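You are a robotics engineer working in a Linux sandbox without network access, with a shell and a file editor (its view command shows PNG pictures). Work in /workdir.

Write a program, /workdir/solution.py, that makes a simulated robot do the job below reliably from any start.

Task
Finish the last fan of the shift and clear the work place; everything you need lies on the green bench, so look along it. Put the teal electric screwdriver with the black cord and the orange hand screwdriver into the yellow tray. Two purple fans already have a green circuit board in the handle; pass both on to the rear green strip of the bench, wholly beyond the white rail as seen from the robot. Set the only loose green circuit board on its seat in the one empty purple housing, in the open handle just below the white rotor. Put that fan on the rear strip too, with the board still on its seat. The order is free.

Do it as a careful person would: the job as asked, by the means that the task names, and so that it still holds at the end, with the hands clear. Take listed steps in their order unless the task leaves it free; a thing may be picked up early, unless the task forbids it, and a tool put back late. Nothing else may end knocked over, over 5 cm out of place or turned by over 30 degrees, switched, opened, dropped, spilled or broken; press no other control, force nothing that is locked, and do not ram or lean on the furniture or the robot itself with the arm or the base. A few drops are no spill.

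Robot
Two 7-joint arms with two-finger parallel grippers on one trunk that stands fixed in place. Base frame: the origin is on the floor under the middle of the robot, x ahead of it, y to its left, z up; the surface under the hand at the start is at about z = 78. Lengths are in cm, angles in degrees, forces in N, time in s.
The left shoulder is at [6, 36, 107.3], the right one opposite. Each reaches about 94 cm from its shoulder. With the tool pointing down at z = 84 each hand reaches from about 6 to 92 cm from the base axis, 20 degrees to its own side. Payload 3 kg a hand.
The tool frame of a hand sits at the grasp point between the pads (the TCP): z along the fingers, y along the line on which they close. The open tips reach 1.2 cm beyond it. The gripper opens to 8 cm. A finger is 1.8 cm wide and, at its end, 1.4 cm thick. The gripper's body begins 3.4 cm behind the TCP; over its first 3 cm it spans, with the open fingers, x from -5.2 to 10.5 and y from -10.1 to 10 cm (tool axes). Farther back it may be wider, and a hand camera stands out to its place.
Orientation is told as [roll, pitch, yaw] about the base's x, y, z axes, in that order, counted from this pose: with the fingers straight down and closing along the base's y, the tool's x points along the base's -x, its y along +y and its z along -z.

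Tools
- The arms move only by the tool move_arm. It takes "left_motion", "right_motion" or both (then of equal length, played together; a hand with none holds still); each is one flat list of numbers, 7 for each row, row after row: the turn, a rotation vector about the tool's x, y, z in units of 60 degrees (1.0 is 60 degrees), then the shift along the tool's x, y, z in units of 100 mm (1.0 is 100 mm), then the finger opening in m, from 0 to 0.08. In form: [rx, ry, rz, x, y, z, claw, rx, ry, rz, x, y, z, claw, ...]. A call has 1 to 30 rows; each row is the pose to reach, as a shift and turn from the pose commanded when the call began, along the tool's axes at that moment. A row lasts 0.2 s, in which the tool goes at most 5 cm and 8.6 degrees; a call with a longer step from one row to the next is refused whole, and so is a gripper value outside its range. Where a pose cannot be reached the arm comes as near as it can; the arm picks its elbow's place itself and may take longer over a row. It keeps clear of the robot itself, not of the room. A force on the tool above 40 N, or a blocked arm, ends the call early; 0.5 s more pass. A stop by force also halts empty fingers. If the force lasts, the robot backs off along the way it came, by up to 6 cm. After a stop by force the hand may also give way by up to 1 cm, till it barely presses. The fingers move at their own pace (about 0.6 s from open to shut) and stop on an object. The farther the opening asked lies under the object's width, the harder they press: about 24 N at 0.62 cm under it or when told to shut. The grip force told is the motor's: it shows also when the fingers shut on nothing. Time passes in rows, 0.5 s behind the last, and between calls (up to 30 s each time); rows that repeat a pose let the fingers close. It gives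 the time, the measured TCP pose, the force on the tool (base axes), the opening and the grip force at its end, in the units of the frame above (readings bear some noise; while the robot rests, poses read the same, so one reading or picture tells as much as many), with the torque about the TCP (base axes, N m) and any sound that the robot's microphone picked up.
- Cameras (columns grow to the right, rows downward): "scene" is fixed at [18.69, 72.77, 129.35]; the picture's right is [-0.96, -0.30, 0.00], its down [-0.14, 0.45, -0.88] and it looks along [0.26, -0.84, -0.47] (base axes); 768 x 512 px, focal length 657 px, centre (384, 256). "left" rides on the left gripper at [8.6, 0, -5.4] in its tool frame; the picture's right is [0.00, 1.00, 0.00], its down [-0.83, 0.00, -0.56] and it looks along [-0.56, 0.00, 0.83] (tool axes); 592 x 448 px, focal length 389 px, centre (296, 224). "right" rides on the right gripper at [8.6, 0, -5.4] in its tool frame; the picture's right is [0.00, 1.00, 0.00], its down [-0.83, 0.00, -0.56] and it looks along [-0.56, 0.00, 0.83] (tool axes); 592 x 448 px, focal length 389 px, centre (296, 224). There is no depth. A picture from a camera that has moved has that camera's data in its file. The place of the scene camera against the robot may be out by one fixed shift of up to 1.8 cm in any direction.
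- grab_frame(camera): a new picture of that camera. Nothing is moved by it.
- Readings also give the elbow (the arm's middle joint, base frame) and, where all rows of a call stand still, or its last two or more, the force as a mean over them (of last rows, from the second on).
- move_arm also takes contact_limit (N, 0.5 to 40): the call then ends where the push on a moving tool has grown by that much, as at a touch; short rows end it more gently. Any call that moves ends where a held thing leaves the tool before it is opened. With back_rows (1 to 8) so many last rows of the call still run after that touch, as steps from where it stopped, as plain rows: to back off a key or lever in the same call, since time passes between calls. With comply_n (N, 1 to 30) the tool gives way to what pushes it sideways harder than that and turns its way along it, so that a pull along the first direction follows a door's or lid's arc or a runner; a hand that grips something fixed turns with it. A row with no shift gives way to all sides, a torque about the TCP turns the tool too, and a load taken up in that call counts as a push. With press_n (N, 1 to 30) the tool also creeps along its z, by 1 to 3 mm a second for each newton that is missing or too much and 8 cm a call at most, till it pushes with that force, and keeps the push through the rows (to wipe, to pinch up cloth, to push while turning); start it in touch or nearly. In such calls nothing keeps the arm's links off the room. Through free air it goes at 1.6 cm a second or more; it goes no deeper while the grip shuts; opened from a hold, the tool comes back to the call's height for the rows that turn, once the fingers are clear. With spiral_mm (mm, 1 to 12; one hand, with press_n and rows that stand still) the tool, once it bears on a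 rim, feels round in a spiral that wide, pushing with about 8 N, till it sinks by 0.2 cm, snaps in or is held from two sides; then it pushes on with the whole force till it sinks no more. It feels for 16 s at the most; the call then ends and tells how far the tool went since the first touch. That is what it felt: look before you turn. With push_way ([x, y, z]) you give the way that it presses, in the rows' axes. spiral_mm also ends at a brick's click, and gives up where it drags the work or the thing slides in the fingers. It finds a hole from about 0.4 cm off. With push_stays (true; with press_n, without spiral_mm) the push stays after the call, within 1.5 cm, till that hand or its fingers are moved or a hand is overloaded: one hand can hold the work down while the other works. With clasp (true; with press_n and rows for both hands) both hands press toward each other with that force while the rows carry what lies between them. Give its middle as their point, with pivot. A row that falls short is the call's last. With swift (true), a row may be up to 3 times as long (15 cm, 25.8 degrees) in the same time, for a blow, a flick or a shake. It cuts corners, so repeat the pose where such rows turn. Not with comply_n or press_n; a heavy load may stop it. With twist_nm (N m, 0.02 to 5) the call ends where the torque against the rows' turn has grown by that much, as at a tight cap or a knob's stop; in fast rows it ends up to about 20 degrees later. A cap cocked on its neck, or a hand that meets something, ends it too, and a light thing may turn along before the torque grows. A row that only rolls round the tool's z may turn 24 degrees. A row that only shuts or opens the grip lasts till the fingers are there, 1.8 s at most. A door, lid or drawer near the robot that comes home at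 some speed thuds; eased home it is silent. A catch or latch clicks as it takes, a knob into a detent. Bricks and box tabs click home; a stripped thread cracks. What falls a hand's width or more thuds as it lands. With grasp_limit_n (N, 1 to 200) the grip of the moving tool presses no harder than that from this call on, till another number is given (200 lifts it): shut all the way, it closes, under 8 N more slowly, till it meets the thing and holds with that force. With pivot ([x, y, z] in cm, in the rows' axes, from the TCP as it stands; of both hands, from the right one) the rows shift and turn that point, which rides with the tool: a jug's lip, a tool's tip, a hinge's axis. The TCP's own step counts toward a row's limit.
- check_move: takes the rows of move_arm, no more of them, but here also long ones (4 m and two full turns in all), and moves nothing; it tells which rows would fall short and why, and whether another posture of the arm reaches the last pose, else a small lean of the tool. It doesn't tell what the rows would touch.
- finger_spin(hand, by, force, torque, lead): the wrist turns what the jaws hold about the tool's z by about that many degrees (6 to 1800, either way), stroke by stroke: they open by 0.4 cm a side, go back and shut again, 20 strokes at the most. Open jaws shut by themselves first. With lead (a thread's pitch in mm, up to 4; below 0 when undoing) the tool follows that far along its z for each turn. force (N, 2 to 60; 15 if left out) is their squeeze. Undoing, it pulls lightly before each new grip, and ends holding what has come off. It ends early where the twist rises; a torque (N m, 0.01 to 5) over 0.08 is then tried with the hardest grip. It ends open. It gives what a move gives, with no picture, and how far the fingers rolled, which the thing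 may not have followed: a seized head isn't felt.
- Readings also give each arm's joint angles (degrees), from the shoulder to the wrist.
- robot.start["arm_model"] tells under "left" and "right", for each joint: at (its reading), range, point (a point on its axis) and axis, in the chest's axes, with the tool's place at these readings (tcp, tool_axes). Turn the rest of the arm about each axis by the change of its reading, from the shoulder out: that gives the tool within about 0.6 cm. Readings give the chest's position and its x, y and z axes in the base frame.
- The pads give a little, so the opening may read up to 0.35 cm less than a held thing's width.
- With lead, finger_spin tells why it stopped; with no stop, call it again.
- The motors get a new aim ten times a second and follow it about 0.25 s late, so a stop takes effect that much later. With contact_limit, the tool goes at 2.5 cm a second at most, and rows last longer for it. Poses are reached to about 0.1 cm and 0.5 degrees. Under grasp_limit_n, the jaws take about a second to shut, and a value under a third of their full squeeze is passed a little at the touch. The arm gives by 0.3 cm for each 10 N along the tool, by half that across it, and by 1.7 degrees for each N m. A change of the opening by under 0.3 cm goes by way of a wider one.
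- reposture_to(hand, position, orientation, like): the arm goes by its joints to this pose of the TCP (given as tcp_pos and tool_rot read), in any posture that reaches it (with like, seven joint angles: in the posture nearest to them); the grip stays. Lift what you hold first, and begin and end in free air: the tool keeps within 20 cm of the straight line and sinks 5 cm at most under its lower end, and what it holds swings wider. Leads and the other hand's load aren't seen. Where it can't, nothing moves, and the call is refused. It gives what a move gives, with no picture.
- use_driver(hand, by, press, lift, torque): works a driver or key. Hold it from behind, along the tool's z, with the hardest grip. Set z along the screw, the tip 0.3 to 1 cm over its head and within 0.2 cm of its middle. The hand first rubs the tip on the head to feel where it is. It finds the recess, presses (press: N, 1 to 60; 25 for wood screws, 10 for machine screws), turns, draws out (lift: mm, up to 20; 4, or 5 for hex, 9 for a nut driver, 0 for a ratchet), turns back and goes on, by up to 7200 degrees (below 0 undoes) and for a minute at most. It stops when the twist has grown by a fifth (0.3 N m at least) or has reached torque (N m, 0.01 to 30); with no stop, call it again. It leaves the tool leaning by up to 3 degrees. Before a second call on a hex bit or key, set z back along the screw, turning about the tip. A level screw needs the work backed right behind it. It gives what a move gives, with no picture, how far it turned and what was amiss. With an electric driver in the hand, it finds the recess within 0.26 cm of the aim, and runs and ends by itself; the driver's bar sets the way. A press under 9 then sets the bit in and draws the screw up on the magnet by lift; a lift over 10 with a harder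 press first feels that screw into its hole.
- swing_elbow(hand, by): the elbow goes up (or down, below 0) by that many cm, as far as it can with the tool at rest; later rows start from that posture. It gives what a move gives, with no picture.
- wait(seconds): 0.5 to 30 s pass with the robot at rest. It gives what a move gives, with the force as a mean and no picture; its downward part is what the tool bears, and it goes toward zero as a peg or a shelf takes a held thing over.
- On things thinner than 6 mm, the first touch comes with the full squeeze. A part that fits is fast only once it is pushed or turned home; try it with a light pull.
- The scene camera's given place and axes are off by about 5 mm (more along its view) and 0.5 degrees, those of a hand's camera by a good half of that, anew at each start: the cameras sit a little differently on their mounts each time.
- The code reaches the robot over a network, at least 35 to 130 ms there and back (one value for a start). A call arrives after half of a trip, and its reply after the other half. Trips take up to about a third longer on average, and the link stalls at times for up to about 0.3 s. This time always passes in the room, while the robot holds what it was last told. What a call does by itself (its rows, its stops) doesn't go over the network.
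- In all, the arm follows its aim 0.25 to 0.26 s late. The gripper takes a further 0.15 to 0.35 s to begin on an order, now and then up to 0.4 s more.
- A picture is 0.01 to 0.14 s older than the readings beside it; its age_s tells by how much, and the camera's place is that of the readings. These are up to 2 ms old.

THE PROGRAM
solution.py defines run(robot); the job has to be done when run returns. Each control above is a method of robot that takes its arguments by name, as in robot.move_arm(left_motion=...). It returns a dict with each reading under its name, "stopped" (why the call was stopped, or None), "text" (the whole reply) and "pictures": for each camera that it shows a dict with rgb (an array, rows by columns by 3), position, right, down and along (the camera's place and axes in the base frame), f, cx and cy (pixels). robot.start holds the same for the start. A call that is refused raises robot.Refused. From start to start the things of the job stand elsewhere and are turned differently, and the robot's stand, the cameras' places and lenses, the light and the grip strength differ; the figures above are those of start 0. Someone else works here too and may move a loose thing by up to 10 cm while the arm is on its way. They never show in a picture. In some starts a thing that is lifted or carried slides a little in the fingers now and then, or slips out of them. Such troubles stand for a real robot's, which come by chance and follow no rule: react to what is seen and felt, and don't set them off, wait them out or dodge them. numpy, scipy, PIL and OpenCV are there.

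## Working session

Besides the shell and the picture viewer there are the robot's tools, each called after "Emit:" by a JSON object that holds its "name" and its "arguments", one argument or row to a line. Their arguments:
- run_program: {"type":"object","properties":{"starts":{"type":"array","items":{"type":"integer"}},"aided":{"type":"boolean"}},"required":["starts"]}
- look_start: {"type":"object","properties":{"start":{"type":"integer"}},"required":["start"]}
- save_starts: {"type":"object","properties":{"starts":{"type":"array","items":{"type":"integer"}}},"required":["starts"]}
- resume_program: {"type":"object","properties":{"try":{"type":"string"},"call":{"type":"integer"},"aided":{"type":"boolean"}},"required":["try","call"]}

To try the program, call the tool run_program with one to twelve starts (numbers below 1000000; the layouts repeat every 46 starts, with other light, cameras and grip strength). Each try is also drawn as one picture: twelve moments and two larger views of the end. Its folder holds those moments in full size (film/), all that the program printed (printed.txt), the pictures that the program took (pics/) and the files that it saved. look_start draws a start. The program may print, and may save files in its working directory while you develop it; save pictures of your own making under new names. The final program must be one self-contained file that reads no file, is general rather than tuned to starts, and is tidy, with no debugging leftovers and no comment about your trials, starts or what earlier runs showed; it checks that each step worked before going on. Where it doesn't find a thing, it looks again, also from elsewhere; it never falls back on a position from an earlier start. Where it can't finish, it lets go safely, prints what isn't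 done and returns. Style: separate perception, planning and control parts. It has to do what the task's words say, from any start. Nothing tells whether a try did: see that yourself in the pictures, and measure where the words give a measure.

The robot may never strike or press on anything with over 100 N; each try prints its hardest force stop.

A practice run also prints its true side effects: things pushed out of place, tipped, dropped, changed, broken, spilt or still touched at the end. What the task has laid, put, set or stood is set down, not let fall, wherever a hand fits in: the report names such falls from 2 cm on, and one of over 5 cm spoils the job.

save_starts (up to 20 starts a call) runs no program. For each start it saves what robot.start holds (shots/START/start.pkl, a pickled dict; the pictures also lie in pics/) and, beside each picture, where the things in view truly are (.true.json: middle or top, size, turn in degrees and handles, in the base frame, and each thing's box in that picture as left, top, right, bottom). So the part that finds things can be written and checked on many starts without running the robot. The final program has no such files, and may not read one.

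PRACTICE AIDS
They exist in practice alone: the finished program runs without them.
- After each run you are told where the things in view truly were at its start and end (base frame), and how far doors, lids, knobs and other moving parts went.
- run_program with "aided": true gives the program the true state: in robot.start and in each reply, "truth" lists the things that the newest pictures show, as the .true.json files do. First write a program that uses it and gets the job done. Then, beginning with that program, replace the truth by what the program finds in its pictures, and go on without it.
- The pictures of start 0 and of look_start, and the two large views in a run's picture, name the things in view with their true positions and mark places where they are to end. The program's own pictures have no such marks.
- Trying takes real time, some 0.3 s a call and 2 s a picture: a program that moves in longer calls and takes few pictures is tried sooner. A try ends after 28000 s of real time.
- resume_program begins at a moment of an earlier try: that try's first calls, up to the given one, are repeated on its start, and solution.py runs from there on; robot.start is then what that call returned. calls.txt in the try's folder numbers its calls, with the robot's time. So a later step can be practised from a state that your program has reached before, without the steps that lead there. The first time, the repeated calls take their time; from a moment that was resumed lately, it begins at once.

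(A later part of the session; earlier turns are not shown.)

View /workdir/v/a.png

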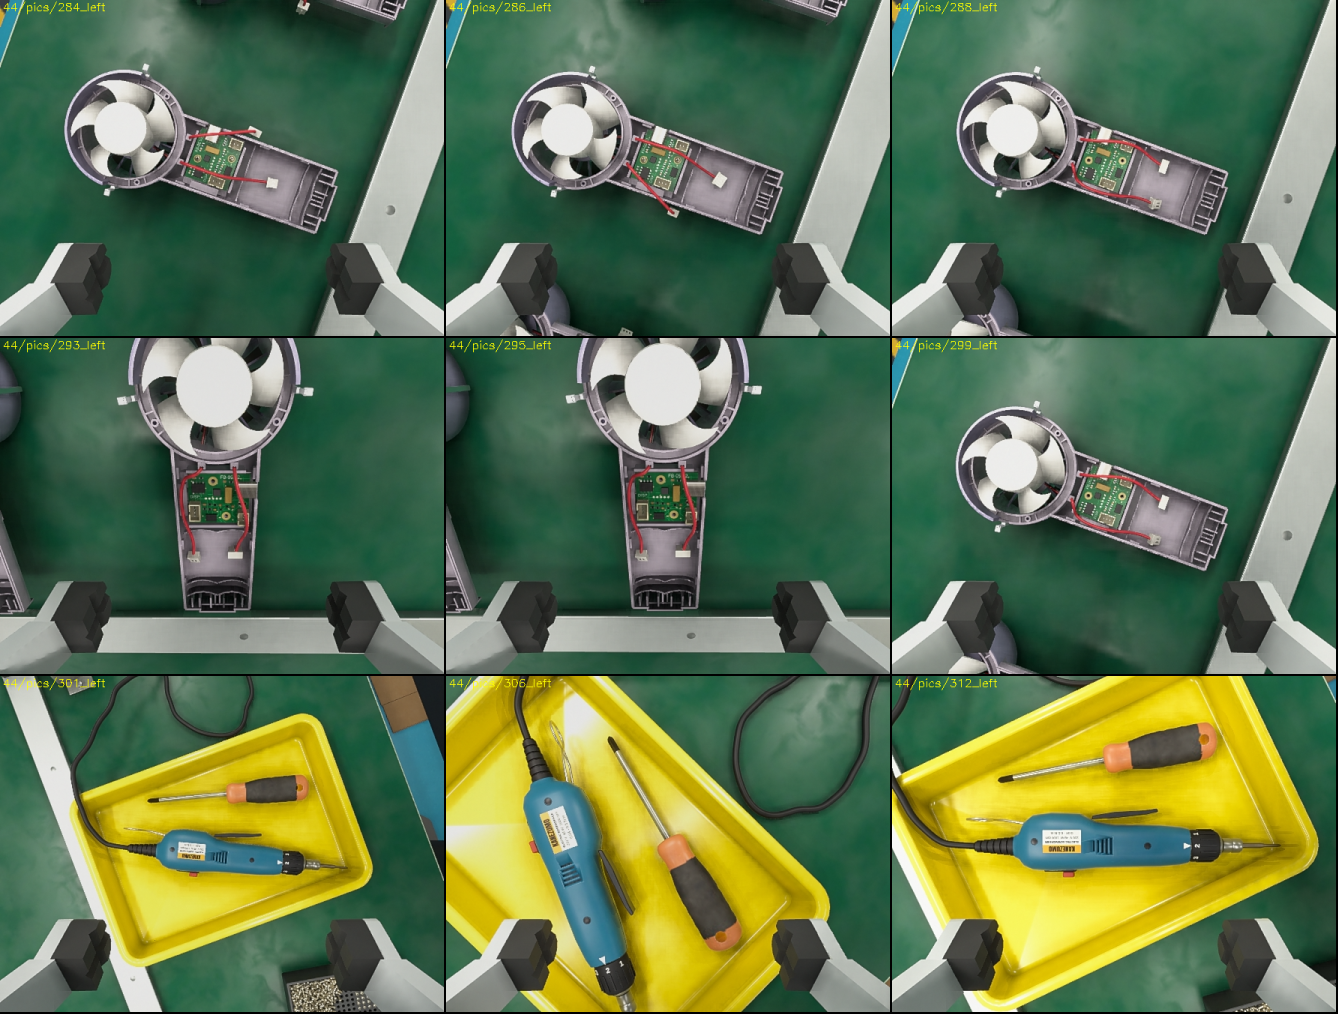

